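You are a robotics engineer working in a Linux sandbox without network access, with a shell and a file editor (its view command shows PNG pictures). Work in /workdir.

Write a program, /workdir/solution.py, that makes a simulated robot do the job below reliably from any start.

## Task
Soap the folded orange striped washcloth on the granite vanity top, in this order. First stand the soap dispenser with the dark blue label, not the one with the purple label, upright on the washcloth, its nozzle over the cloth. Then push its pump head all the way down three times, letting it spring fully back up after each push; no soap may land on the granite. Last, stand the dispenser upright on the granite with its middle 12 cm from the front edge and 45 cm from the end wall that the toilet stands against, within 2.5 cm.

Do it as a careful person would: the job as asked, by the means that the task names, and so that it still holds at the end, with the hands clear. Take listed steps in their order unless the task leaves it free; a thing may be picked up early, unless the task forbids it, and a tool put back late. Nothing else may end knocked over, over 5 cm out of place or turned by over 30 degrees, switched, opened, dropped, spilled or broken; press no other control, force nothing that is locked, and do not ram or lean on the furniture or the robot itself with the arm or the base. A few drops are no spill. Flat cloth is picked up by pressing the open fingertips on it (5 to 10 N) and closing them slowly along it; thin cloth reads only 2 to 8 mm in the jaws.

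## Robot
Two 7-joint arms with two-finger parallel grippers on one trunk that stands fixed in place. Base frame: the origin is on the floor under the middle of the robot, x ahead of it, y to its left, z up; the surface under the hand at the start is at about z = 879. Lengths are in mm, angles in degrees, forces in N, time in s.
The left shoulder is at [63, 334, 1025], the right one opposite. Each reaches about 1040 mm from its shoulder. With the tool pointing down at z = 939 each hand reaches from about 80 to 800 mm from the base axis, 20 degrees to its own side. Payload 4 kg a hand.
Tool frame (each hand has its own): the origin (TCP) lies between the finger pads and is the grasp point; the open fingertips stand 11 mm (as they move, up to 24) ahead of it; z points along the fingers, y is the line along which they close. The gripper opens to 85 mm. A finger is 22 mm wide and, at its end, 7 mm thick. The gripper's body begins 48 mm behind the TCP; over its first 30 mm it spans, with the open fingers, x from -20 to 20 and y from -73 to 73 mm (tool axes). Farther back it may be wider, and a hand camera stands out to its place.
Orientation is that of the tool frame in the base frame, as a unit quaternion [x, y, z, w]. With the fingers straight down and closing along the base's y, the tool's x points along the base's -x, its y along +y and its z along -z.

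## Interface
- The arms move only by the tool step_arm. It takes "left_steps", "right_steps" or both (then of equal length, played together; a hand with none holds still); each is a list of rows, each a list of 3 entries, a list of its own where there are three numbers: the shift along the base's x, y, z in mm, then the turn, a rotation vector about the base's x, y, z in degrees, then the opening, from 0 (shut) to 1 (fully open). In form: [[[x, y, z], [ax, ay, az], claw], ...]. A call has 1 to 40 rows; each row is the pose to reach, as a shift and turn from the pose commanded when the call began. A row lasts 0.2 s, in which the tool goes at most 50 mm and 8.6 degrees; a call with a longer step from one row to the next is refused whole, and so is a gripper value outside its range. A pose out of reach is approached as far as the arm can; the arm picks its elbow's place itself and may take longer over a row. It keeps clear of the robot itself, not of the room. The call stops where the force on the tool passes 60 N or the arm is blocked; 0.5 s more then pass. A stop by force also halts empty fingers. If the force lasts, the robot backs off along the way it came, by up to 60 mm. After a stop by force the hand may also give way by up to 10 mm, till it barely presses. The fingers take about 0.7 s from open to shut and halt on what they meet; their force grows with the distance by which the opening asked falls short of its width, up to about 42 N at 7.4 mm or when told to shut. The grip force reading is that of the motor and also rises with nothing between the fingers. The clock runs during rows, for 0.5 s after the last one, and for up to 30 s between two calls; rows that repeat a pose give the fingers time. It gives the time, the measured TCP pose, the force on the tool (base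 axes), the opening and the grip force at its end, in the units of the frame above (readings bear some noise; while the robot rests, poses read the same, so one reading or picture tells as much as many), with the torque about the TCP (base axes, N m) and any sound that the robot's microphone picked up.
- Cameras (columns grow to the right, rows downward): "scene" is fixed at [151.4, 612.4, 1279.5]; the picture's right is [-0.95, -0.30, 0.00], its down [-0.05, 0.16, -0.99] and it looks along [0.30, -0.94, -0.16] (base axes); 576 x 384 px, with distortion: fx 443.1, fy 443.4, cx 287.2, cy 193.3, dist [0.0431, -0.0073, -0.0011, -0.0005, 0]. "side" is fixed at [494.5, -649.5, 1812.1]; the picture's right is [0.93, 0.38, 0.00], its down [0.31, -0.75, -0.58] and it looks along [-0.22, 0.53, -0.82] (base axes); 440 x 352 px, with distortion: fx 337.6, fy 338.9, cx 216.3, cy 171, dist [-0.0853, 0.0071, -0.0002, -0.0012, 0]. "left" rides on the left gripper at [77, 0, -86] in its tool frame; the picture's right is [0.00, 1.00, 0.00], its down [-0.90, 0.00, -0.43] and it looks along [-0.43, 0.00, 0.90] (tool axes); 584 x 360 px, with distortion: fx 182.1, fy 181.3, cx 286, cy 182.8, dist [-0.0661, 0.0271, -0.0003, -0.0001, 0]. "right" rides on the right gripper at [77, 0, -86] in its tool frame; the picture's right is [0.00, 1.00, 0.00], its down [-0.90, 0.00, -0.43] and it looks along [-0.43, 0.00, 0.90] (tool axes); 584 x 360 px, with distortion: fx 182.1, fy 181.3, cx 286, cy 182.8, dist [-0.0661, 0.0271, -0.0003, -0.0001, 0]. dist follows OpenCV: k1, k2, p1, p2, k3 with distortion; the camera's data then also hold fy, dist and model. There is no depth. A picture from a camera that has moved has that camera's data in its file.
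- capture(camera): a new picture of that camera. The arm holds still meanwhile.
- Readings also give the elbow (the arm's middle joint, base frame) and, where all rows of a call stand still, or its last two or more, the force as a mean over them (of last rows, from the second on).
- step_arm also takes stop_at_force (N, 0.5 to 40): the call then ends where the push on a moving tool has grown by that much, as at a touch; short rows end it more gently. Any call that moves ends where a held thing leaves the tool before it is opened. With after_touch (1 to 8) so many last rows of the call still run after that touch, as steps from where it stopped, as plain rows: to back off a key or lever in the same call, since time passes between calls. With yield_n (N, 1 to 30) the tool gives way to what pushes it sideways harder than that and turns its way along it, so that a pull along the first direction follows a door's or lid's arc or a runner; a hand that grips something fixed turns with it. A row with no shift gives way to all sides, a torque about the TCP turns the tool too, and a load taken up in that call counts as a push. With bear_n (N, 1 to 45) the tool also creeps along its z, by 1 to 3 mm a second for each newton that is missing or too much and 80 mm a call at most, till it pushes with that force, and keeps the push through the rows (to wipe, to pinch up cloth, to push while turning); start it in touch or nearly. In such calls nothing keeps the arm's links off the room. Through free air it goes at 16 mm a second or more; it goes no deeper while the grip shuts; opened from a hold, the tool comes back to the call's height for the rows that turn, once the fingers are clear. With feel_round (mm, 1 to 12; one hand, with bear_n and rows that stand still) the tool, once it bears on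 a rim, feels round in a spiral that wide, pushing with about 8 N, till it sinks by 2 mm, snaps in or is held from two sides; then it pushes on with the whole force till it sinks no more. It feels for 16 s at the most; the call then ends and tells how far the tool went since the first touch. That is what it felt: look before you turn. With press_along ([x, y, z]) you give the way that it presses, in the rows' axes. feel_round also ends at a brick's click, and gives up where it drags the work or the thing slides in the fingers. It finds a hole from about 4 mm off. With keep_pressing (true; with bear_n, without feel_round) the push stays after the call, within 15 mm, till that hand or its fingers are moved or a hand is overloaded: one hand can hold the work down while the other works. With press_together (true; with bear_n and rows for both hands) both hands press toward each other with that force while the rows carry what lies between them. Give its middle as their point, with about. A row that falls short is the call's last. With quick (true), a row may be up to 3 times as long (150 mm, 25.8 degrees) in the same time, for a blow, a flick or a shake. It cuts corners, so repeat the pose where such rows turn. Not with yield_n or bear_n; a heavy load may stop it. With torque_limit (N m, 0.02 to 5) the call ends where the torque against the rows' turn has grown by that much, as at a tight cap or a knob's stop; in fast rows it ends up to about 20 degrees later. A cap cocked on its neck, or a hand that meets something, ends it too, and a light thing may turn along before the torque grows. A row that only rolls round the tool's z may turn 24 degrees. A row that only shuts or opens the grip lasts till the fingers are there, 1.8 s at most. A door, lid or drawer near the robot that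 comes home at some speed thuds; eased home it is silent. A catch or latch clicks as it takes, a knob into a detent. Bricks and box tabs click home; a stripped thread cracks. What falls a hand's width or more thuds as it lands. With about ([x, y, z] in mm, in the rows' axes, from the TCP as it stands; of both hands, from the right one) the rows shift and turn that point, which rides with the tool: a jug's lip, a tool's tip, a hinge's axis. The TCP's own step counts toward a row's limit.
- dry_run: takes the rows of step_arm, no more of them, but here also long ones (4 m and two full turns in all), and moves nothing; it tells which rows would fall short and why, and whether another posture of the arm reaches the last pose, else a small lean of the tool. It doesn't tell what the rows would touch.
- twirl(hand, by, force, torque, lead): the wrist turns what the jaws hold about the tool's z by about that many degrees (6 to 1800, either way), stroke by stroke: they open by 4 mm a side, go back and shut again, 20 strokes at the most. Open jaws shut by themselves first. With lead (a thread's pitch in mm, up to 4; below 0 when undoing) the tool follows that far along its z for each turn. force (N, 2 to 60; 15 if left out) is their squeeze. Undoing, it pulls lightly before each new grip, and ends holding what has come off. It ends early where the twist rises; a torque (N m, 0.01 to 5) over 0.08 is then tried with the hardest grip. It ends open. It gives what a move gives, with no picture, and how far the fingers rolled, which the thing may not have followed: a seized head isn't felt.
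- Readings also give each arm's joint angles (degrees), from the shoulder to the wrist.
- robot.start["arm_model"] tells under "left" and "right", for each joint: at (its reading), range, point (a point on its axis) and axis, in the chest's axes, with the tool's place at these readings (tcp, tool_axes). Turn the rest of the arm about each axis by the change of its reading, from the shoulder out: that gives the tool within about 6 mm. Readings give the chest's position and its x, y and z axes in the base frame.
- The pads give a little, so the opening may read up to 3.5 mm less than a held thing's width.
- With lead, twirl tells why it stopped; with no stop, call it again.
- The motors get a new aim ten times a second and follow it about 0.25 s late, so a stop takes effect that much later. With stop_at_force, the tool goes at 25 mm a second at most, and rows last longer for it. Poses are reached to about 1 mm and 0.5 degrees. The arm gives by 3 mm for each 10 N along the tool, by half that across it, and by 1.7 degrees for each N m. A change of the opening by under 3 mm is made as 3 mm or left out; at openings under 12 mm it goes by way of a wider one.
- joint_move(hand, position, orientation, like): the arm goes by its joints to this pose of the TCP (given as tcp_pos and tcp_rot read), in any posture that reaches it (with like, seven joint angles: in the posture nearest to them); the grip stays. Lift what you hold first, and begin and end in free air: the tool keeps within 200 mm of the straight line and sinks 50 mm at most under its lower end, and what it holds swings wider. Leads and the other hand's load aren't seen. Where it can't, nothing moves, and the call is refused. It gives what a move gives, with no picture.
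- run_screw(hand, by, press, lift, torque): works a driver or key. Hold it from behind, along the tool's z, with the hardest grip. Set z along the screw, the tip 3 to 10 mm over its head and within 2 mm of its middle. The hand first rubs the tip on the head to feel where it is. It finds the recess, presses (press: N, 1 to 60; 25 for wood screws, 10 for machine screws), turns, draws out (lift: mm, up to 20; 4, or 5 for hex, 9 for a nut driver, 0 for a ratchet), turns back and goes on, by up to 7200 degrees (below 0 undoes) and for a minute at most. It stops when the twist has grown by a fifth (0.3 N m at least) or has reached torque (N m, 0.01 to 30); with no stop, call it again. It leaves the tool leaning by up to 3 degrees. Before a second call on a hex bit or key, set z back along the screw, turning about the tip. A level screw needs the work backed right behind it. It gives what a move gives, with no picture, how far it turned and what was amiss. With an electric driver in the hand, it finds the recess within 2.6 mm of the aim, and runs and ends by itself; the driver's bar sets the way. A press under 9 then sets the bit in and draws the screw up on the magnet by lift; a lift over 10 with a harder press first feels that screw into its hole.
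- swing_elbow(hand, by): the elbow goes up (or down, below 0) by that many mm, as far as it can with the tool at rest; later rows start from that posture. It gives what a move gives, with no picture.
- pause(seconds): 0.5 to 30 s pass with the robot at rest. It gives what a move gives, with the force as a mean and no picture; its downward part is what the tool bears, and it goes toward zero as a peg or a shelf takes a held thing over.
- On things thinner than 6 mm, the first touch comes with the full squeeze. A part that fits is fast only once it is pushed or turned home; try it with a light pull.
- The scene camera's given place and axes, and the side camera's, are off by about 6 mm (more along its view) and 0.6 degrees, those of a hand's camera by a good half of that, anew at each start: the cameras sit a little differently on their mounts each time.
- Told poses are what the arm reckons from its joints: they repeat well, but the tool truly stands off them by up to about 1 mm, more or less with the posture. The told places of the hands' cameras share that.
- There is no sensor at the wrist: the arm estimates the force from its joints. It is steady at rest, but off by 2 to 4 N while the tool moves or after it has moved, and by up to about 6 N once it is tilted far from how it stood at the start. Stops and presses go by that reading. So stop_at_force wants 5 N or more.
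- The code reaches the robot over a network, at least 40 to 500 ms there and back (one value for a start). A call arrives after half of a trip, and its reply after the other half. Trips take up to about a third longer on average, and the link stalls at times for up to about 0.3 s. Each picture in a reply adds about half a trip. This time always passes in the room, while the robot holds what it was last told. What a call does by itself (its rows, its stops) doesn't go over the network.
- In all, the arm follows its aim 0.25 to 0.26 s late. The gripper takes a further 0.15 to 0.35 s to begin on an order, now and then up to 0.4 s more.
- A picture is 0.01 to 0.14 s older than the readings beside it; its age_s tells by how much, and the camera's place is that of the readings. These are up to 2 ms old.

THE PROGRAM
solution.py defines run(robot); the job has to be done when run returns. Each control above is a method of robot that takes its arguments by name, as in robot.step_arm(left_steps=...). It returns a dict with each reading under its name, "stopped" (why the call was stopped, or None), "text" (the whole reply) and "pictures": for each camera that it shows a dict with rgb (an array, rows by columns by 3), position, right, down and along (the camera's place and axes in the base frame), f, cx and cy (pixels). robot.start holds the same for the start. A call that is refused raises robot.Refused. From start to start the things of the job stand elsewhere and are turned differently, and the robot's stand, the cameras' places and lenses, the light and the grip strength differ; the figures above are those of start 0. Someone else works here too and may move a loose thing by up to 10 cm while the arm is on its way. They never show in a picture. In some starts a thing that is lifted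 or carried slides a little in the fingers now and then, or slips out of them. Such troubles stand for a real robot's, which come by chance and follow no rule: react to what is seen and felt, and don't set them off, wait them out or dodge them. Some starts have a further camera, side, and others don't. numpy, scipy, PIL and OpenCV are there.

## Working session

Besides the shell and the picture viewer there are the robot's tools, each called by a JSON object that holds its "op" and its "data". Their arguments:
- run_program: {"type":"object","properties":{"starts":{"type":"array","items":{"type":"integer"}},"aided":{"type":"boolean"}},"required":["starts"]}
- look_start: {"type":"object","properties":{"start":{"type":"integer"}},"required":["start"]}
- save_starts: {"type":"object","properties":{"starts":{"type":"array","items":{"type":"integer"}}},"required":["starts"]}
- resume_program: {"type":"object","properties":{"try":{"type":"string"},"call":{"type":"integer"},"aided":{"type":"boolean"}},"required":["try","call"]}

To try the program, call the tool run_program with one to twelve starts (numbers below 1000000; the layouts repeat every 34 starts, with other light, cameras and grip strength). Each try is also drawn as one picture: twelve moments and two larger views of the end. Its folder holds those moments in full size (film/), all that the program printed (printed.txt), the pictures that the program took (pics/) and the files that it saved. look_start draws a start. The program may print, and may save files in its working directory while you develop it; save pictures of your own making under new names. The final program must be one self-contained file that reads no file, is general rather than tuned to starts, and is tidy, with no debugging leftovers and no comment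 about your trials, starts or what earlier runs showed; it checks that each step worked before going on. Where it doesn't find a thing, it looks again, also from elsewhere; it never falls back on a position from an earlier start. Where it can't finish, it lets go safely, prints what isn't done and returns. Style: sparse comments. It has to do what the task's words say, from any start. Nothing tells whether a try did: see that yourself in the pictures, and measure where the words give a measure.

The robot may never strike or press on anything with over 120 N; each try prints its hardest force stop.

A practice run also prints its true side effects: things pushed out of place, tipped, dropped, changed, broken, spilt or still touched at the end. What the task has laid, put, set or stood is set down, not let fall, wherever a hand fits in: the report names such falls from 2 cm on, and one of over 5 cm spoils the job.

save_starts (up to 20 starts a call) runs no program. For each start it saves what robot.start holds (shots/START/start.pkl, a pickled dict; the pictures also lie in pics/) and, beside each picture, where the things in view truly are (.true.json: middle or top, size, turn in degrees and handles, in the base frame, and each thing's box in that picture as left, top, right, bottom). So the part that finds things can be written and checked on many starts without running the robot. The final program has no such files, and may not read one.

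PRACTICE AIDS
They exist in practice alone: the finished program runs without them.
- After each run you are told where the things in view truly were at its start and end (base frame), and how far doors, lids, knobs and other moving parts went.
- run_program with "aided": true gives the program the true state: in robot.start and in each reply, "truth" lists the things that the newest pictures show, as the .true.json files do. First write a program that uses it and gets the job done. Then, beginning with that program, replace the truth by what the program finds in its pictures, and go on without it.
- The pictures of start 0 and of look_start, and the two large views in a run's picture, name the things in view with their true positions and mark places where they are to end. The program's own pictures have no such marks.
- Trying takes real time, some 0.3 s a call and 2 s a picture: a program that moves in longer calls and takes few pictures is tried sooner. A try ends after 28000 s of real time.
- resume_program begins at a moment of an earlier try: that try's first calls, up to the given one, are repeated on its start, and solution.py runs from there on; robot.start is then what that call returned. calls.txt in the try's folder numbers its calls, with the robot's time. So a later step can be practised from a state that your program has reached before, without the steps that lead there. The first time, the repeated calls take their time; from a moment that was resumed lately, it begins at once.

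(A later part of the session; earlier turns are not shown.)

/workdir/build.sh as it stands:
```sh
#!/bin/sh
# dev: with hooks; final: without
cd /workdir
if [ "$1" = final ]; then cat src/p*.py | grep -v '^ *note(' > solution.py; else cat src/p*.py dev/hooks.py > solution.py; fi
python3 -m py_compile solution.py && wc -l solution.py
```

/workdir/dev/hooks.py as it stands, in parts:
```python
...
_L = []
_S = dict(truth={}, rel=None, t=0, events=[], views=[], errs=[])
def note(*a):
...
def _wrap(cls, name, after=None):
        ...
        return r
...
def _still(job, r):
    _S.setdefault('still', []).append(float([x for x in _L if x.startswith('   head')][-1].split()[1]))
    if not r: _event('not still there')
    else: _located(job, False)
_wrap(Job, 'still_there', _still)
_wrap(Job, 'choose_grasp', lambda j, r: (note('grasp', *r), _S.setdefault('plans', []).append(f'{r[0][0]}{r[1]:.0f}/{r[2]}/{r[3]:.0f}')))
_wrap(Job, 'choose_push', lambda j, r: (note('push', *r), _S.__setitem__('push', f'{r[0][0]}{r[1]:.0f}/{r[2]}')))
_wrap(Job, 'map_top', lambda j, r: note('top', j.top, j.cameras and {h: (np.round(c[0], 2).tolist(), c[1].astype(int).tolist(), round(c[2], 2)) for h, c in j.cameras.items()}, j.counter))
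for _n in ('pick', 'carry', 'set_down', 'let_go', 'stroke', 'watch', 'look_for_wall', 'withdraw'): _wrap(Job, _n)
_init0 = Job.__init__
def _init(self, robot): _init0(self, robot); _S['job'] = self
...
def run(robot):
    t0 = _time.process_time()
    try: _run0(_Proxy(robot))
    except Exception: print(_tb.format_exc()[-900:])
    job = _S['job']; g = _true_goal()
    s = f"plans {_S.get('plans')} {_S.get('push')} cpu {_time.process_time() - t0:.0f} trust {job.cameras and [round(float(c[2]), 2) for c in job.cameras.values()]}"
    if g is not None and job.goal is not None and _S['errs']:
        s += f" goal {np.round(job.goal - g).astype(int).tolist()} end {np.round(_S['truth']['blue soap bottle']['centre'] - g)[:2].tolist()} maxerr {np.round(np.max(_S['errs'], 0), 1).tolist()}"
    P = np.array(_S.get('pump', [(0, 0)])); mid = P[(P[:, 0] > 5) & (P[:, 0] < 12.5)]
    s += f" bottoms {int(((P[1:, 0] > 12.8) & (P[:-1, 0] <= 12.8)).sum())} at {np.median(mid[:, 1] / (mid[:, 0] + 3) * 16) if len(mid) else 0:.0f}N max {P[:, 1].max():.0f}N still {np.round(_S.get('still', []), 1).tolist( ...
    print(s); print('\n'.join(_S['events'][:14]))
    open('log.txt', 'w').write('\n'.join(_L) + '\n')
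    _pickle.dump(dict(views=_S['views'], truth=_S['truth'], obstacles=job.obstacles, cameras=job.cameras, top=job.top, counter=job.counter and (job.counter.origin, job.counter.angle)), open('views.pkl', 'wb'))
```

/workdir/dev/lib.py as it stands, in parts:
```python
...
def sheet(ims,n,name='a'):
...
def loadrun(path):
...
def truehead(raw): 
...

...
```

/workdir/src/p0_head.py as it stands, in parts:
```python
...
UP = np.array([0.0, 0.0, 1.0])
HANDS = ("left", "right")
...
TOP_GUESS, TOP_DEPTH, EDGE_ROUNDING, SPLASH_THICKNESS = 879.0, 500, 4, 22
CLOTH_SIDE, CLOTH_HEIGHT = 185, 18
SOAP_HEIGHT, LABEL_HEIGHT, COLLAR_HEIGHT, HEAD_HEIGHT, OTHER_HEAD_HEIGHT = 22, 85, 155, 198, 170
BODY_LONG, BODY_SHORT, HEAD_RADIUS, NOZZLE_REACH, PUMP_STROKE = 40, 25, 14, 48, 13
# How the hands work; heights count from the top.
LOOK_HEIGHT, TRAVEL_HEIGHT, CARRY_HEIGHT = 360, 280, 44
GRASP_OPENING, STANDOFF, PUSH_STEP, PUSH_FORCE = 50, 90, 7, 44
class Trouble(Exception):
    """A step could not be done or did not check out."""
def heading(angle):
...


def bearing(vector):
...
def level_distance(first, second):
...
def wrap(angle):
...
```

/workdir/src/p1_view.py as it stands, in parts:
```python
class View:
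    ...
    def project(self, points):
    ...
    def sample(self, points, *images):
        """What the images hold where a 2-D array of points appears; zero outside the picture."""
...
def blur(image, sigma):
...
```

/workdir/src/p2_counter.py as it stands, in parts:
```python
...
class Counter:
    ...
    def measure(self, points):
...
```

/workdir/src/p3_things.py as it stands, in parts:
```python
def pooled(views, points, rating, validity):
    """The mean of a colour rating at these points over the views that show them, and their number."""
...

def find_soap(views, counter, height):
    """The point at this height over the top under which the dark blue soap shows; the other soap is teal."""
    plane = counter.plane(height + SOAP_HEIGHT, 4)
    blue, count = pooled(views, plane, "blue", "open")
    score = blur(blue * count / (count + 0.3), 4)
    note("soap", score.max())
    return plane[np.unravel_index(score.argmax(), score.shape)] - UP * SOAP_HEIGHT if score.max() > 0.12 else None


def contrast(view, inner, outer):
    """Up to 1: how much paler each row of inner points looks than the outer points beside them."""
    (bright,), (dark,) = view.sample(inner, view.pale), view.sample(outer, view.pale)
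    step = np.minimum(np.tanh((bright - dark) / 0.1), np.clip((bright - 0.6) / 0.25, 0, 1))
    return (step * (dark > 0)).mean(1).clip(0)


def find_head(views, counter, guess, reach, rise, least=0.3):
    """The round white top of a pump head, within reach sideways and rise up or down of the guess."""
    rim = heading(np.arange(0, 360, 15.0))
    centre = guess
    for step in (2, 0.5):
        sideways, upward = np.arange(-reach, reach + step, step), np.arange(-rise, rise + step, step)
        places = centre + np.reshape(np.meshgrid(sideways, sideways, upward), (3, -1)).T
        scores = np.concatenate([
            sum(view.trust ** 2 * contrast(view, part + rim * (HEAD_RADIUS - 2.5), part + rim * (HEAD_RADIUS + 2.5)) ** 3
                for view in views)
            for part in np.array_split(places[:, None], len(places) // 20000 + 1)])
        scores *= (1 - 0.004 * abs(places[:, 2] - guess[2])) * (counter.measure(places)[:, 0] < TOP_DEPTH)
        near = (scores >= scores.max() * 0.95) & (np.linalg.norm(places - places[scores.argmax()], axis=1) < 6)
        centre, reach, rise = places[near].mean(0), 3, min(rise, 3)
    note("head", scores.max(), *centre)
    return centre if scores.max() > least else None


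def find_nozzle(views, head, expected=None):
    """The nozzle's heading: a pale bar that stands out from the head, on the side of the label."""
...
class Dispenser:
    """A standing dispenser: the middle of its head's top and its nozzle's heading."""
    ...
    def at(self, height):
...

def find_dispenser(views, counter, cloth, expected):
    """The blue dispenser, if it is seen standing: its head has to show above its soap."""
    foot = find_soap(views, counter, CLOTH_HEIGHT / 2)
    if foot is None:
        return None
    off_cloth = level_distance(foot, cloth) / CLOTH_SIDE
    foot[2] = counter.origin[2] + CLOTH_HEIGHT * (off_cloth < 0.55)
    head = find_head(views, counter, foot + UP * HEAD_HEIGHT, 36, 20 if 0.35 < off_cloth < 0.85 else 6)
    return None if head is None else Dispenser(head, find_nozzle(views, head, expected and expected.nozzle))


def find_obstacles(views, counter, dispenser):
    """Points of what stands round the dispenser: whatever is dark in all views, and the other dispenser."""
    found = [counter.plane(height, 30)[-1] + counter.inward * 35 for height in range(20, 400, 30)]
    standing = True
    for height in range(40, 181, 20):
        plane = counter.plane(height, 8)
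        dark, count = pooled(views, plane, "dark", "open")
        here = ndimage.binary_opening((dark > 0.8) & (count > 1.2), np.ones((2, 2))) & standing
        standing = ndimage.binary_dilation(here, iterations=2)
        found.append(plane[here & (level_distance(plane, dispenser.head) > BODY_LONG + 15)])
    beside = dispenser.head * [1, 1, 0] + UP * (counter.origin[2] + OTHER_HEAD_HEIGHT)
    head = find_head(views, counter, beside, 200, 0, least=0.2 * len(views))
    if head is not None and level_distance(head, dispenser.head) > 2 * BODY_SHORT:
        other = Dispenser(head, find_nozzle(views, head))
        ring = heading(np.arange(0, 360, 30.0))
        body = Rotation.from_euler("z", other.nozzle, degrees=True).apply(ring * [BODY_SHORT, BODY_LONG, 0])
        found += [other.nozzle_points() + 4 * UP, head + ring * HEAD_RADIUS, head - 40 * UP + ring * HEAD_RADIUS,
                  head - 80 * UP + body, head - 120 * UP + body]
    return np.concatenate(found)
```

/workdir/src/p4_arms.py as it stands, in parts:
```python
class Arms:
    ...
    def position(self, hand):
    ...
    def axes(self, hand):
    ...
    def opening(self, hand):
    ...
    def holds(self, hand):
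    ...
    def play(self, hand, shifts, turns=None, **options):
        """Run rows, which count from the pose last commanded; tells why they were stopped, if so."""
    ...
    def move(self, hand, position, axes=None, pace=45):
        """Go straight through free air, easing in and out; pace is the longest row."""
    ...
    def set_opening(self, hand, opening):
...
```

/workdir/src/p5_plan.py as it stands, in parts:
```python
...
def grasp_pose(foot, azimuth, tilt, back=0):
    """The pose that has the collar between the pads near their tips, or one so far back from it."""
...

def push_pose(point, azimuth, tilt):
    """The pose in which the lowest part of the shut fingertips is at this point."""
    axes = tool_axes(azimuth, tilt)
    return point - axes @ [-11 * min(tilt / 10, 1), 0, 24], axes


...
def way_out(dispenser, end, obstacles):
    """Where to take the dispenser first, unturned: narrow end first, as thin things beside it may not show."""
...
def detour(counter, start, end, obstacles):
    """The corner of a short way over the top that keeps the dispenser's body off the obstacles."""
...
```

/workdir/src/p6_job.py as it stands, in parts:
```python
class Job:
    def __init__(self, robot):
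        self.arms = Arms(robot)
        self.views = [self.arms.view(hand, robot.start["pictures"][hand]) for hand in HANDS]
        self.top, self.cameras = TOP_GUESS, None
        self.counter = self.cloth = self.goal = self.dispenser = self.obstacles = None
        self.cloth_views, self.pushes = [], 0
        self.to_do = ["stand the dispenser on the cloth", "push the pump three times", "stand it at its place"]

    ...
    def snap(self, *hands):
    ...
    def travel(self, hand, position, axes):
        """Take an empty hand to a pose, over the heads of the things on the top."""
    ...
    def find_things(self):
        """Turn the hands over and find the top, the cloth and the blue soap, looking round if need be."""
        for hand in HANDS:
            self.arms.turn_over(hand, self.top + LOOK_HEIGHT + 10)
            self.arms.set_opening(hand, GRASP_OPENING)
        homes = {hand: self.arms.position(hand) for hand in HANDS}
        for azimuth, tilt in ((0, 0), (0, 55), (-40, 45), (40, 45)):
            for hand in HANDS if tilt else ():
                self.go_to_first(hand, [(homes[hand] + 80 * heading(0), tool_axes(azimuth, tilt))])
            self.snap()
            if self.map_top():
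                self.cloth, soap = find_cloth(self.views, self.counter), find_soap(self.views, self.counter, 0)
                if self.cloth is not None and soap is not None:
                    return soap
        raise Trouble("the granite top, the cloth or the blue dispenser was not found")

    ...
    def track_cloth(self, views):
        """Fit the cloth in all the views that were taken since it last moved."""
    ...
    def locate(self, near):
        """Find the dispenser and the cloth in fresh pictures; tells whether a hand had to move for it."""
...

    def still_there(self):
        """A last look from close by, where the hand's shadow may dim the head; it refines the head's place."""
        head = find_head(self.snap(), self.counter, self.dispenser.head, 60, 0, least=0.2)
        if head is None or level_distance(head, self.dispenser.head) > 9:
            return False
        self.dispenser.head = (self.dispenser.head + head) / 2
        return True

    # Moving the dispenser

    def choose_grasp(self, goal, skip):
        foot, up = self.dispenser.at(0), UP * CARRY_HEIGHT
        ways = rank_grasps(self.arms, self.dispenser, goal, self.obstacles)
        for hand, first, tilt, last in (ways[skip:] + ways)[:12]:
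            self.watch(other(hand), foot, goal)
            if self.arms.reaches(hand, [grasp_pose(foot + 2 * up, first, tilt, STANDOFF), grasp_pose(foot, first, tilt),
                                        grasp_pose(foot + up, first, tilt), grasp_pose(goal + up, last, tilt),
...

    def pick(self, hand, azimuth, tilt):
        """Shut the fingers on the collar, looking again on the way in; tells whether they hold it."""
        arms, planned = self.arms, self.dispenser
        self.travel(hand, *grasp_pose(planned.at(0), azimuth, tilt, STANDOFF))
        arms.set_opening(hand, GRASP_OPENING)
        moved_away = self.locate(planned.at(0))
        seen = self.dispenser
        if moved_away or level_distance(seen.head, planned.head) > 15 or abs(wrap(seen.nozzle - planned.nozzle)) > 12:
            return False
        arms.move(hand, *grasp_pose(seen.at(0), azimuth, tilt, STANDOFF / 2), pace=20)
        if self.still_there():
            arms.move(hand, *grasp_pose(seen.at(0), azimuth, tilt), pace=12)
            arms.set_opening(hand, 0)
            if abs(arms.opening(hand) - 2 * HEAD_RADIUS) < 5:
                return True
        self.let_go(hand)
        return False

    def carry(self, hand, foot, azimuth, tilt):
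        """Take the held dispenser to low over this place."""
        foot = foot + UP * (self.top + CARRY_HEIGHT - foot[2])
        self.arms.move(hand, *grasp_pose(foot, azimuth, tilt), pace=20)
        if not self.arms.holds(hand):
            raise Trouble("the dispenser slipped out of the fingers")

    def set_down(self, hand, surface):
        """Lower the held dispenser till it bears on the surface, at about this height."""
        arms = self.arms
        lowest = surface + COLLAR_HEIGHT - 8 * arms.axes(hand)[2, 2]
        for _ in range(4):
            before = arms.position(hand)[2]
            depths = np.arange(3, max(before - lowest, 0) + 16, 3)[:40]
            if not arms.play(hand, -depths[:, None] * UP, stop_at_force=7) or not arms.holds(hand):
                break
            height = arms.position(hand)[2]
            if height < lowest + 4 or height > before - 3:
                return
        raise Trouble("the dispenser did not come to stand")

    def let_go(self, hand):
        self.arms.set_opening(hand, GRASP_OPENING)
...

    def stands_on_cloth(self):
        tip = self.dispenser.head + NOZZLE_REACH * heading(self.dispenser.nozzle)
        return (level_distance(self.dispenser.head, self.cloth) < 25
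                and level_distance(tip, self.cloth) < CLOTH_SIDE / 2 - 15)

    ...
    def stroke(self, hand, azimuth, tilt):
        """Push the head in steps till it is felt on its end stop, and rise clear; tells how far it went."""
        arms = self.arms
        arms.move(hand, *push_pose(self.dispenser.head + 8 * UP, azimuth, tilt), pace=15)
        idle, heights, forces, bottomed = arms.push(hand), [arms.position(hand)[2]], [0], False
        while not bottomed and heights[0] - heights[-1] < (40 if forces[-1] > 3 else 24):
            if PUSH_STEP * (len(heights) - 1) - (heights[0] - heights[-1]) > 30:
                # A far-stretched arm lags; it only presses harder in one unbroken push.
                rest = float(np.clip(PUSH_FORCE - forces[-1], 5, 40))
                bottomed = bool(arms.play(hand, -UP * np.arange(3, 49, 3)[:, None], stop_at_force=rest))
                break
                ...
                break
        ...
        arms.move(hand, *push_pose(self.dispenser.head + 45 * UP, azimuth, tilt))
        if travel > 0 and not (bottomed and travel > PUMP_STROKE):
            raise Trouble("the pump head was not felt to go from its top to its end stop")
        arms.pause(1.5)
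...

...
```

```bash
cd /workdir && grep -B2 'not still' runs/017_start{77,78,80,81}/log.txt | grep '  head' | head -7; awk '/> pick/{n++} n>=3' runs/017_start78/log.txt | cut -c1-150 | grep -v capture | sed -n '10,36p'; cat > dev/t16.py <<'E'
exec(open('/workdir/dev/lib.py').read())
ims=[]
for r in ('77','78','80','81'):
    r='runs/017_start'+r
    d=loadrun(r); log=open(r+'/log.txt').read().split('\n'); n=2
    for i,l in enumerate(log):
        if 'capture' in l: n+=1
        if l.startswith('> still_there') and 'not still' in log[i+4]:
            h=truehead(d['views'][n]); x=np.array([float(a) for a in log[i+3].split()[2:]]); print(x-h)
            for v in d['V'][n:n+2]:
                p=v.project(h); R=max(8,int(182*70/np.linalg.norm(h-v.position)))
                c=cv2.resize(cv2.getRectSubPix(v.rgb,(2*R,2*R),(float(p[0]),float(p[1]))),(270,270),interpolation=cv2.INTER_CUBIC)
                for q in (v.project(x+heading(np.arange(0,360,20.))*14)-p)*135/R+135: cv2.circle(c,(int(q[0]),int(q[1])),1,(255,0,0),-1)
                ims.append(c)
            break
sheet(ims,4)
E
python3 dev/t16.py
```

```text
runs/017_start77/log.txt-   head 0.36 711.65 146.92 1079.23
runs/017_start78/log.txt-   head 0.80 616.40 64.60 1076.42
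runs/017_start78/log.txt-   head 0.88 615.83 65.76 1076.33
runs/017_start78/log.txt-   head 0.45 335.89 -120.50 1091.13
runs/017_start78/log.txt-   head 0.43 336.77 -121.50 1090.93
runs/017_start78/log.txt-   head 0.48 337.44 -119.65 1091.46
runs/017_start78/log.txt-   head 0.51 337.44 -123.46 1091.45
   nozzle 126.00 2.13 0.26
   ERR head 1.66 -0.30 0.10 nozzle 1.00 cloth 1.97 1.57
59 step_arm right t=59.0 p=[646.3, 81.4, 1073.6] F=[2.7, 1.8, 2.8] o=50.0/0.0 q=[23, 40, 2, 56, -38, 64, 67] 
> still_there [] 
   head 1.40 652.46 114.60 1077.10
   ERR head 1.06 -0.35 0.10 nozzle 1.00 cloth 1.97 1.57
62 step_arm right t=61.0 p=[651.3, 109.7, 1040.5] F=[1.9, 1.3, 1.2] o=50.4/0.0 q=[26, 44, 3, 56, -39, 61, 67] 
63 step_arm right t=62.8 p=[651.6, 109.2, 1041.0] F=[1.8, 1.5, 1.3] o=26.4/34.7 q=[25, 44, 3, 56, -39, 61, 67] 
   rel 5.97 -0.09 -80.00 137.66 0.00
> carry ['right', [653.0, 115.0, 879.0], 77.0, 40] 
64 step_arm right t=64.1 p=[652.1, 109.6, 1084.2] F=[3.2, 2.5, -1.8] o=26.4/34.3 q=[26, 43, 4, 49, -38, 67, 63] 
!! slide [-1.0, 2.0, -38.0, -14.0, 1.0]
> carry ['right', [588.0, 69.0, 879.0], 77.0, 40] 
65 step_arm right t=66.1 p=[587.0, 63.4, 1086.0] F=[3.1, 2.9, -0.1] o=26.4/34.7 q=[23, 30, 2, 71, -39, 59, 70] 
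> carry ['right', [462.0, -26.0, 889.0], 78.0, 40] 
66 step_arm right t=69.0 p=[460.2, -31.1, 1085.2] F=[3.2, 3.9, -0.3] o=26.4/34.8 q=[17, 11, 1, 101, -43, 56, 83] 
> carry ['right', [337.0, -121.0, 898.0], 78.0, 40] 
67 step_arm right t=72.0 p=[336.3, -126.7, 1084.2] F=[2.8, 2.7, -0.4] o=26.4/34.2 q=[9, -8, 6, 120, -43, 63, 94] 
!! moved orange washcloth [-145.0, -56.0, -377.0] yaw None>None tilt None
!! moved orange washcloth [-3.0, -1.0, -87.0] yaw None>None tilt None
!! moved orange washcloth [-8.0, -2.0, -180.0] yaw None>None tilt None
   cloth 0.27
> set_down ['right', 898.0] 
70 step_arm right t=73.7 p=[336.4, -126.5, 1080.1] F=[1.5, 1.7, 2.3] o=26.4/34.6 q=[9, -8, 6, 121, -43, 62, 94]  the force on the tool changed by as m
!! moved orange washcloth [-9.0, -22.0, -214.0] yaw None>None tilt None
71 step_arm right t=75.0 p=[335.9, -127.4, 1079.6] F=[1.3, 1.5, 4.8] o=26.4/35.4 q=[9, -8, 6, 121, -43, 62, 95]  the force on the tool changed by as m
> let_go ['right'] 
[ 59.65 -18.08   2.23]
[-35.6  -50.4   -0.58]
[-43.29 -44.86   1.13]
[-34.49 -46.99   0.22]
```

View /workdir/pics/a.png

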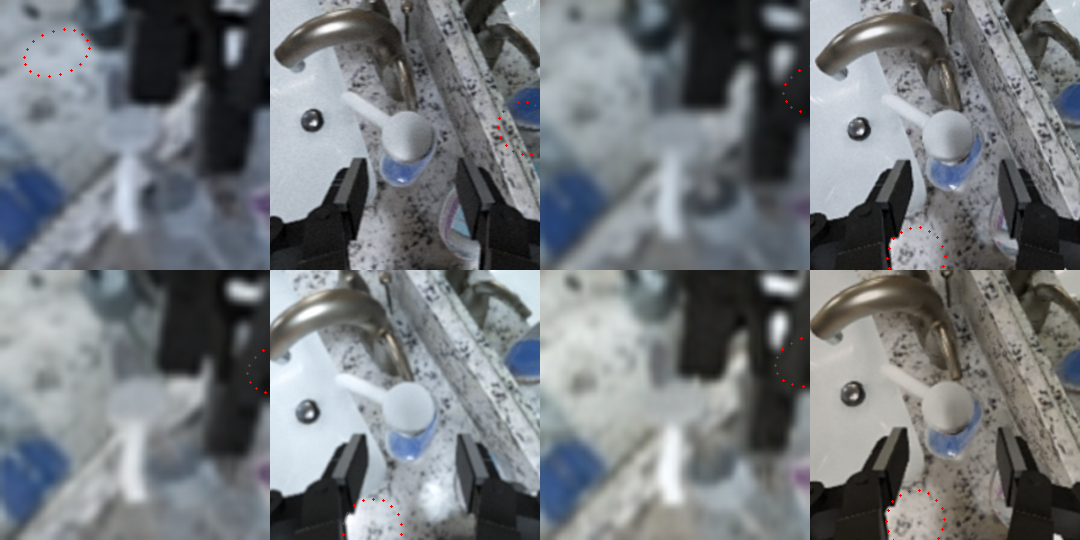

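```bash
cd /workdir && cat > dev/t13.py <<'E'
exec(open('/workdir/dev/lib.py').read())
cases=[];held=[]
for r in sorted(glob.glob('runs/01[57]_*')):
    d=loadrun(r); log=open(r+'/log.txt').read().split('\n'); n=2
    for i,l in enumerate(log):
        if 'capture' in l: n+=1
        if l.startswith('> still_there') and not (r.endswith('78') and d['views'][n]['t']>70):
            V=d['V'][n:n+2]; cases.append((r[-7:],V,truehead(d['views'][n+1]),d['C']))
    for i,v in enumerate(d['views']):
        if 20<v['opening']<30: 
            k=i if v['hand']=='left' else i-1
            held.append((r[-7:],d['V'][k:k+2],truehead(v),d['C'],v))
rim=heading(np.arange(0,360,15.))
def mk(sm,mask,sw=0.15,rs=(7.5,)):
    def f(v,p):
        (a,),(b,o)=v.sample(p+rim*11.5,v.pale),v.sample(p+rim*16.5,v.pale,v.open)
        s=np.minimum(np.tanh((a-b)/.1),np.clip((a-.6)/0.25,0,1))
        for r in rs: s=s-sm*np.tanh(abs(a-v.sample(p+rim*r,v.pale)[0])/sw)**2/len(rs)
        return (s*(b>0)*(1-mask*(1-o))).mean(1).clip(0)**3
    return f
g=np.arange(-60,61,2.); off=np.reshape(np.meshgrid(g,g,[0]),(3,-1)).T; far=np.linalg.norm(off,axis=1)
g=np.arange(-12,13,2.); off3=np.reshape(np.meshgrid(g,g,np.arange(-50,51,2.)),(3,-1)).T; far3=np.linalg.norm(off3,axis=1)
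for name,f in [('plain',mk(0,0)),('mask',mk(0,1)),('sm',mk(.7,0)),('sm mask',mk(.7,1)),('sm.4 mask.5',mk(.4,.5)),('sm1 wide',mk(1,0,.25)),('sm1 wide mask.5',mk(1,.5,.25)),('sm1 wide mask1',mk(1,1,.25))]:
    T=[];F=[];E=[]
    for r,V,h,C in cases:
        s=sum(v.trust**2*f(v,(h+off)[:,None]) for v in V)*(C.measure(h+off)[:,0]<480)
        T.append(s[far<9].max()); E.append(far[far<9][s[far<9].argmax()]); F.append(s[far>12].max())
    T,F=np.array(T),np.array(F)
    print(name,len(T),'true',np.sort(T)[:3],'false',np.sort(F)[-2:],'ratio',np.sort(T/F)[:5],'err',np.mean(E).round(1))
    T=[];E=[]
    for r,V,h,C,raw in held:
        s=sum(v.trust**2*f(v,(h+off3)[:,None]) for v in V); T.append(s.max()); E.append(off3[s.argmax()])
    E=np.array(E); print('    held',len(T),np.sort(T)[:3],'z',E[:,2].astype(int).tolist(),'xy',np.linalg.norm(E[:,:2],axis=1).max().round(1))
ims=[[v for v in V if v.hand==raw['hand']][0].rgb[:240,150:430] for r,V,h,C,raw in held]
sheet([cv2.resize(i,(210,180)) for i in ims[-12:]],6)
E
python3 dev/t13.py
```

```text
plain 82 true [0.18 0.36 0.4 ] false [0.77 0.81] ratio [0.42 0.61 0.63 0.97 1.01] err 3.1
    held 16 [1.13 1.22 1.31] z [2, 0, 2, 2, 0, 2, 0, 2, 2, 2, 2, 2, 0, 4, 2, 0] xy 2.8
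mask 82 true [0.06 0.12 0.13] false [0.52 0.52] ratio [0.4  0.42 0.61 0.69 0.74] err 3.6
    held 16 [0.44 0.68 0.69] z [4, 2, 2, 2, 2, -4, 0, 4, 2, 2, 2, -2, 2, 4, 0, 2] xy 12.0
sm 82 true [0.08 0.28 0.29] false [0.44 0.59] ratio [0.44 0.99 1.05 1.31 1.49] err 2.8
    held 16 [0.62 0.88 0.95] z [2, 0, 0, 0, 0, 0, 0, 0, 2, 0, 0, 0, -26, 2, 0, 0] xy 4.0
sm mask 82 true [0.05 0.08 0.11] false [0.37 0.44] ratio [0.37 0.44 0.82 0.84 0.85] err 3.3
    held 16 [0.3  0.3  0.34] z [-4, -2, -6, 0, -4, -6, -4, -6, 2, -2, -4, -4, -4, -4, -6, -4] xy 12.2
sm.4 mask.5 82 true [0.11 0.16 0.2 ] false [0.43 0.48] ratio [0.55 0.93 1.06 1.12 1.35] err 3.2
    held 16 [0.45 0.47 0.58] z [2, 0, 0, 2, 0, 2, 0, 0, 2, -4, 0, 2, 2, 2, 2, 2] xy 12.0
sm1 wide 82 true [0.11 0.32 0.34] false [0.51 0.67] ratio [0.52 1.04 1.04 1.4  1.41] err 2.9
    held 16 [0.68 0.89 1.03] z [2, 0, 0, 2, 0, 0, 0, 0, 2, 0, 0, 0, -16, 2, 0, 0] xy 2.8
sm1 wide mask.5 82 true [0.11 0.16 0.2 ] false [0.41 0.48] ratio [0.52 0.91 1.01 1.12 1.36] err 3.2
    held 16 [0.36 0.47 0.49] z [2, 0, 0, 2, -4, 0, 0, 0, 2, -2, 0, 2, -6, 2, 0, 0] xy 12.0
sm1 wide mask1 82 true [0.06 0.11 0.11] false [0.41 0.48] ratio [0.38 0.52 0.78 0.78 0.85] err 3.4
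    held 16 [0.34 0.36 0.43] z [-4, -2, -6, 2, -4, -6, -4, -6, 2, -2, -6, -4, -6, -2, -6, -4] xy 12.2
```

View /workdir/pics/a.png

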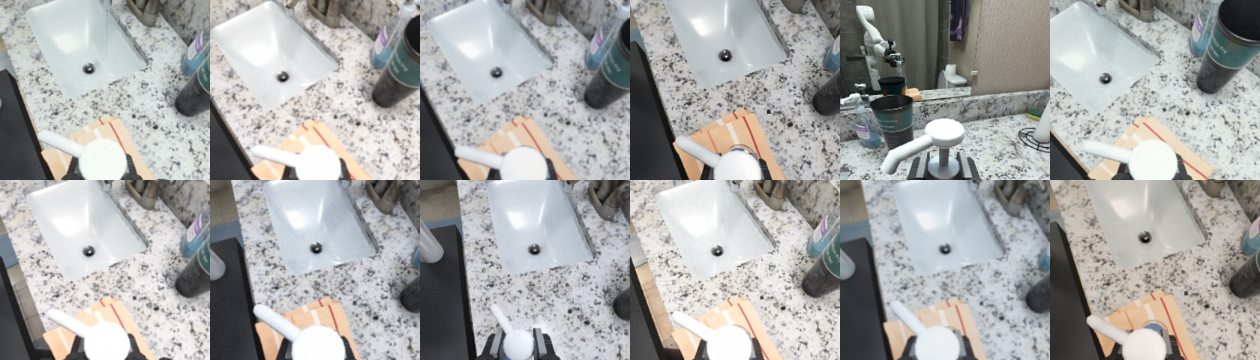

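```bash
cd /workdir && cat > dev/t17.py <<'E'
exec(open('/workdir/dev/lib.py').read())
for r in sorted(glob.glob('runs/01[57]_*')):
    d=loadrun(r); log=open(r+'/log.txt').read().split('\n'); n=2; out=''
    for i,l in enumerate(log):
        if 'capture' in l: n+=1
        if l.startswith(('> still_there','> locate')) and n+1<len(d['V']):
            h=truehead(d['views'][n+1]); s=find_soap(d['V'][n:n+2],d['C'],h[2]-198-d['C'].origin[2])
            out+=l[2]+('%d,%d '%tuple(np.round(s-h)[:2]) if s is not None else '- ')
    print(r[-5:],out[:130])
E
python3 dev/t17.py
```

```text
art68 l4,12 l8,-4 s12,-12 l3,-1 s11,-9 s11,-9 s11,-9 l12,-9 l-8,-1 s-12,-13 l-9,3 
art69 l5,13 l9,-3 s13,-7 l1,-2 s9,-6 s9,-6 s9,-6 l8,-5 l0,-5 s-8,-9 l3,6 
art70 l-2,6 l-6,-6 s-10,-14 l-7,2 s5,-6 s9,-7 s5,-6 l5,-6 l-7,2 s-15,-6 l-1,8 
art71 l14,13 l22,4 s22,4 l26,0 s18,8 s16,7 s17,6 l18,5 l18,-7 l18,-7 l21,-4 s21,-4 l13,1 
art72 l-6,4 l-10,-4 s-14,-8 l1,0 s9,-8 s9,-7 s9,-8 l10,-8 l2,0 s-6,-8 l0,5 
art73 l-4,7 l-8,-9 s-8,-17 l-3,0 s9,-8 s10,-8 s10,-8 l10,-7 l-2,1 s-10,-7 l-2,7 
art74 l-3,7 l-7,-9 s-11,-13 l3,-4 s7,-4 s8,-4 s8,-4 l8,-5 l-8,-1 l-8,-1 l-4,-1 s-12,-13 l-8,8 
art75 l-6,5 l-14,-11 s-14,-15 l1,-13 s9,-5 s9,-9 s9,-8 l9,-8 l21,4 l21,4 l-3,-4 s-11,-12 l-12,3 
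rt105 l13,12 l25,0 s22,3 l24,-2 s15,1 s15,0 s15,0 l22,-6 s19,-3 l15,-1 
art72 l-6,5 l-10,-7 s-14,-11 l-4,2 s8,-10 s9,-10 s9,-9 l-3,3 s-11,-5 l-1,5 
art76 l-2,5 l-10,-3 s-14,-11 l-5,1 s7,-3 s8,-3 s8,-4 l0,0 s-8,-4 l-4,9 
art77 l-1,7 l-13,-9 s-13,-17 l-13,-5 l-13,-5 s-13,-13 l9,-1 s13,-5 s13,-5 s13,-5 l9,-1 s9,-9 l-5,9 
art78 l-5,5 l-13,-7 s-13,-15 l-13,-3 l-13,-7 s-13,-15 l-13,-3 l-13,-3 s-421,349 l-14,6 s6,-10 l2,10 s6,-10 l2,10 s10,-2 l2,10 s10,-2 l2,
art79 l-3,1 l-11,-11 s-15,-15 l-8,0 s4,-4 s4,-4 s3,-4 l-9,0 s-17,-4 l-6,5 
art80 l-5,2 l-14,-10 s-14,-18 l-10,-10 l-14,-10 s-14,-18 l-14,-10 l-13,-6 s-421,351 l-12,4 s8,-8 s8,-7 s8,-7 l-7,1 s-11,-7 l-5,6 
art81 l-6,5 l-14,-11 s-10,-19 l-10,-7 l-14,-11 s-14,-15 l-5,-8 s7,-4 s7,-4 s7,-4 l-5,0 s-13,-8 l-12,2 
```

```bash
cd /workdir && python3 - <<'E'
s=open('src/p0_head.py').read()
s=s.replace("CLOTH_SIDE, CLOTH_HEIGHT = 185, 18","CLOTH_SIDE, CLOTH_HEIGHT, CLOTH_GIVE = 185, 18, 9")
s=s.replace("LOOK_HEIGHT, TRAVEL_HEIGHT, CARRY_HEIGHT = 360, 280, 44","LOOK_HEIGHT, TRAVEL_HEIGHT, CARRY_HEIGHT, CARRY_STAGE = 360, 280, 44, 40")
open('src/p0_head.py','w').write(s)

s=open('src/p3_things.py').read()
i=s.index('def find_soap'); j=s.index('def contrast')
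s=s[:i]+'''def find_soap(views, counter):
    """Places on the top where dark blue soap may stand, likeliest first; the other soap is teal."""
    plane = counter.plane(CLOTH_HEIGHT / 2 + SOAP_HEIGHT, 4)
    blue, count = pooled(views, plane, "blue", "open")
    score = blur(blue * count / (count + 0.3), 4)
    peaks = (score == ndimage.maximum_filter(score, 21)) & (score > max(0.12, score.max() / 2))
    note("soap", *np.sort(score[peaks]))
    return plane[peaks][np.argsort(-score[peaks])[:3]] - UP * (CLOTH_HEIGHT / 2 + SOAP_HEIGHT)


'''+s[j:]
s=s.replace('''def find_head(views, counter, guess, reach, rise, least=0.3):
    """The round white top of a pump head, within reach sideways and rise up or down of the guess."""''','''def fit_head(views, counter, guess, reach, rise):
    """The best fit and its score for a pump head's round white top, within reach and rise of the guess."""''')
s=s.replace("    return centre if scores.max() > least else None\n","    return centre, scores.max()\n")
i=s.index('def find_dispenser'); j=s.index('def find_obstacles')
s=s[:i]+'''def find_dispenser(views, counter, cloth, expected):
    """The blue dispenser, if it is seen standing: its head has to show above its soap."""
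    fits = [(None, 0)]
    for foot in find_soap(views, counter):
        off_cloth = level_distance(foot, cloth) / CLOTH_SIDE
        guess = foot + UP * (HEAD_HEIGHT + CLOTH_HEIGHT * (off_cloth < 0.55))
        fits.append(fit_head(views, counter, guess, 40, 20 if 0.35 < off_cloth < 0.85 else 6))
    head, score = max(fits, key=lambda fit: fit[1])
    return Dispenser(head, find_nozzle(views, head, expected and expected.nozzle)) if score > 0.4 else None


'''+s[j:]
s=s.replace('''    head = find_head(views, counter, beside, 200, 0, least=0.2 * len(views))
    if head is not None and level_distance''','''    head, score = fit_head(views, counter, beside, 200, 0)
    if score > 0.2 * len(views) and level_distance''')
open('src/p3_things.py','w').write(s)

s=open('src/p6_job.py').read()
s=s.replace('''find_soap(self.views, self.counter, 0)
                if self.cloth is not None and soap is not None:
                    return soap''','''find_soap(self.views, self.counter)
                if self.cloth is not None and len(soap):
                    return soap[0]''')
i=s.index('    def still_there('); j=s.index('    # Moving the dispenser')
s=s[:i]+'''    def still_there(self):
        """A look from right above, where the hand's shadow may dim the head."""
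        views = self.snap()
        (_, here), (_, around) = (fit_head(views, self.counter, self.dispenser.head, reach, 0) for reach in (6, 100))
        note("still", here, around)
        return here > max(0.15, 0.4 * around)

'''+s[j:]
i=s.index('    def pick('); j=s.index('    def stands_on_cloth(')
s=s[:i]+'''    def pick(self, hand, azimuth, tilt):
        """Shut the fingers on the collar, after a last look from close by; tells whether they hold it."""
        arms, planned = self.arms, self.dispenser
        self.travel(hand, *grasp_pose(planned.at(0), azimuth, tilt, STANDOFF))
        arms.set_opening(hand, GRASP_OPENING)
        looked_round = self.locate(planned.at(0))
        seen = self.dispenser
        if looked_round or level_distance(seen.head, planned.head) > 15 or abs(wrap(seen.nozzle - planned.nozzle)) > 12:
            return False
        arms.move(hand, *grasp_pose(seen.at(0), azimuth, tilt), pace=20)
        arms.set_opening(hand, 0)
        self.slid = 0
        if abs(arms.opening(hand) - 2 * HEAD_RADIUS) < 5:
            return True
        self.let_go(hand)
        self.locate(seen.at(0))
        return False

    def check_hold(self, hand):
        """See how far the dispenser has slid down in the fingers."""
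        if not self.arms.holds(hand):
            raise Trouble("the dispenser slipped out of the fingers")
        expected = held_foot(self.arms, hand) + UP * HEAD_HEIGHT
        head, score = fit_head(self.snap(), self.counter, expected - UP * self.slid, 10, 46)
        if score > 0.5:
            self.slid = np.clip(expected[2] - head[2], 0, HEAD_HEIGHT - COLLAR_HEIGHT)
        note("slid", self.slid, score, *(head - expected))

    def carry(self, hand, foot, azimuth, tilt):
        """Take the held dispenser to low over this place, in short stages that make up for any slide."""
        here, turn = held_foot(self.arms, hand), wrap(azimuth - 90 - bearing(self.arms.axes(hand)[:, 1]))
        for left in np.linspace(1, 0, 2 + int(level_distance(here, foot) / CARRY_STAGE))[1:]:
            place = (foot + left * (here - foot)) * [1, 1, 0] + UP * (self.top + CARRY_HEIGHT)
            for _ in range(3):
                before = self.slid
                self.arms.move(hand, *grasp_pose(place + UP * before, azimuth - left * turn, tilt), pace=20)
                self.check_hold(hand)
                if self.slid < before + 5:
                    break

    def set_down(self, hand, surface):
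        """Lower the held dispenser till it bears on the surface, at about this height."""
        arms = self.arms
        for _ in range(4):
            before = held_foot(arms, hand)[2]
            depths = np.arange(3, max(before - surface, 0) + 16, 3)[:40]
            if not arms.play(hand, -depths[:, None] * UP, stop_at_force=7) or not arms.holds(hand):
                break
            height = held_foot(arms, hand)[2]
            if height < surface + self.slid + 5 or height > before - 3:
                return
        raise Trouble("the dispenser did not come to stand")

    def let_go(self, hand):
        self.arms.set_opening(hand, GRASP_OPENING)
        self.arms.move(hand, self.arms.position(hand) - STANDOFF * self.arms.axes(hand)[:, 2], pace=25)

    def transfer(self, onto_cloth, attempt):
        """One go at standing the dispenser on the cloth or at its last place; it ends with a new look."""
        hand, first, tilt, last = self.choose_grasp(self.cloth if onto_cloth else self.goal, skip=3 * (attempt // 2))
        if not self.pick(hand, first, tilt):
            return
        start, goal = self.dispenser.at(0), self.cloth if onto_cloth else self.goal
        clear = way_out(self.dispenser, goal, self.obstacles)
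        corner = detour(self.counter, clear, goal, self.obstacles)
        share = level_distance(clear, corner) / (level_distance(clear, corner) + level_distance(corner, goal) + 1)
        way = [(start, first), (clear, first), (corner, first + share * wrap(last - first))]
        try:
            for place, azimuth in way:
                self.carry(hand, place, azimuth, tilt)
            for _ in range(3):
                self.carry(hand, goal, last, tilt)
                if onto_cloth:
                    self.track_cloth(self.views[-2:])
                if not onto_cloth or level_distance(self.cloth, goal) < 12:
                    break
                goal = self.cloth
            self.set_down(hand, goal[2])
            self.dispenser.nozzle += last - first
        except Trouble as trouble:
            print(f"Trying again: {trouble}.")
            if self.arms.holds(hand):
                for place, azimuth in way[::-1]:
                    self.carry(hand, place, azimuth, tilt)
                self.set_down(hand, start[2])
        place = held_foot(self.arms, hand)
        self.let_go(hand)
        self.locate(place)

'''+s[j:]
s=s.replace("self.cloth_views, self.pushes = [], 0","self.cloth_views, self.slid, self.pushes = [], 0, 0")
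s=s.replace("not (bottomed and travel > PUMP_STROKE)","not (bottomed and travel > CLOTH_GIVE)")
open('src/p6_job.py','w').write(s)
s=open('src/p5_plan.py').read()
s=s.replace('''def push_pose(''','''def held_foot(arms, hand):
    """Where the foot of a dispenser is that this hand holds by the collar."""
    return arms.position(hand) + 8 * arms.axes(hand)[:, 2] - UP * COLLAR_HEIGHT


def push_pose(''')
open('src/p5_plan.py','w').write(s)
s=open('dev/hooks.py').read()
s=s.replace("""_S.setdefault('still', []).append(float([x for x in _L if x.startswith('   head')][-1].split()[1]))""","""a, b = map(float, [x for x in _L if x.startswith('   still')][-1].split()[1:]); _S.setdefault('still', []).append([a, a / b])""")
s=s.replace("{np.round(_S.get('still', []), 1).tolist()}","{np.round(np.min(_S.get('still', [[0, 0]]), 0), 1).tolist()} held {np.round(np.min(_S.get('held', [[0, 0]]), 0), 1).tolist()}")
s=s.replace("_wrap(Job, 'still_there', _still)","""_wrap(Job, 'still_there', _still)
def _held(job, r):
    a = [float(x) for x in _L[-1].split()[1:]]; hand = [h for h in HANDS if job.arms.holds(h)][0]
    true = held_foot(job.arms, hand)[2] + 82 - _S['truth']['blue soap bottle']['centre'][2] if 'blue soap bottle' in _S['truth'] else a[0]
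    _L[-1] += f' true {true:.1f}'; _S.setdefault('held', []).append([a[1], -abs(a[0] - max(true, 0))])
_wrap(Job, 'check_hold', _held)""")
open('dev/hooks.py','w').write(s)
E
./build.sh
```

```text
1079 solution.py
```

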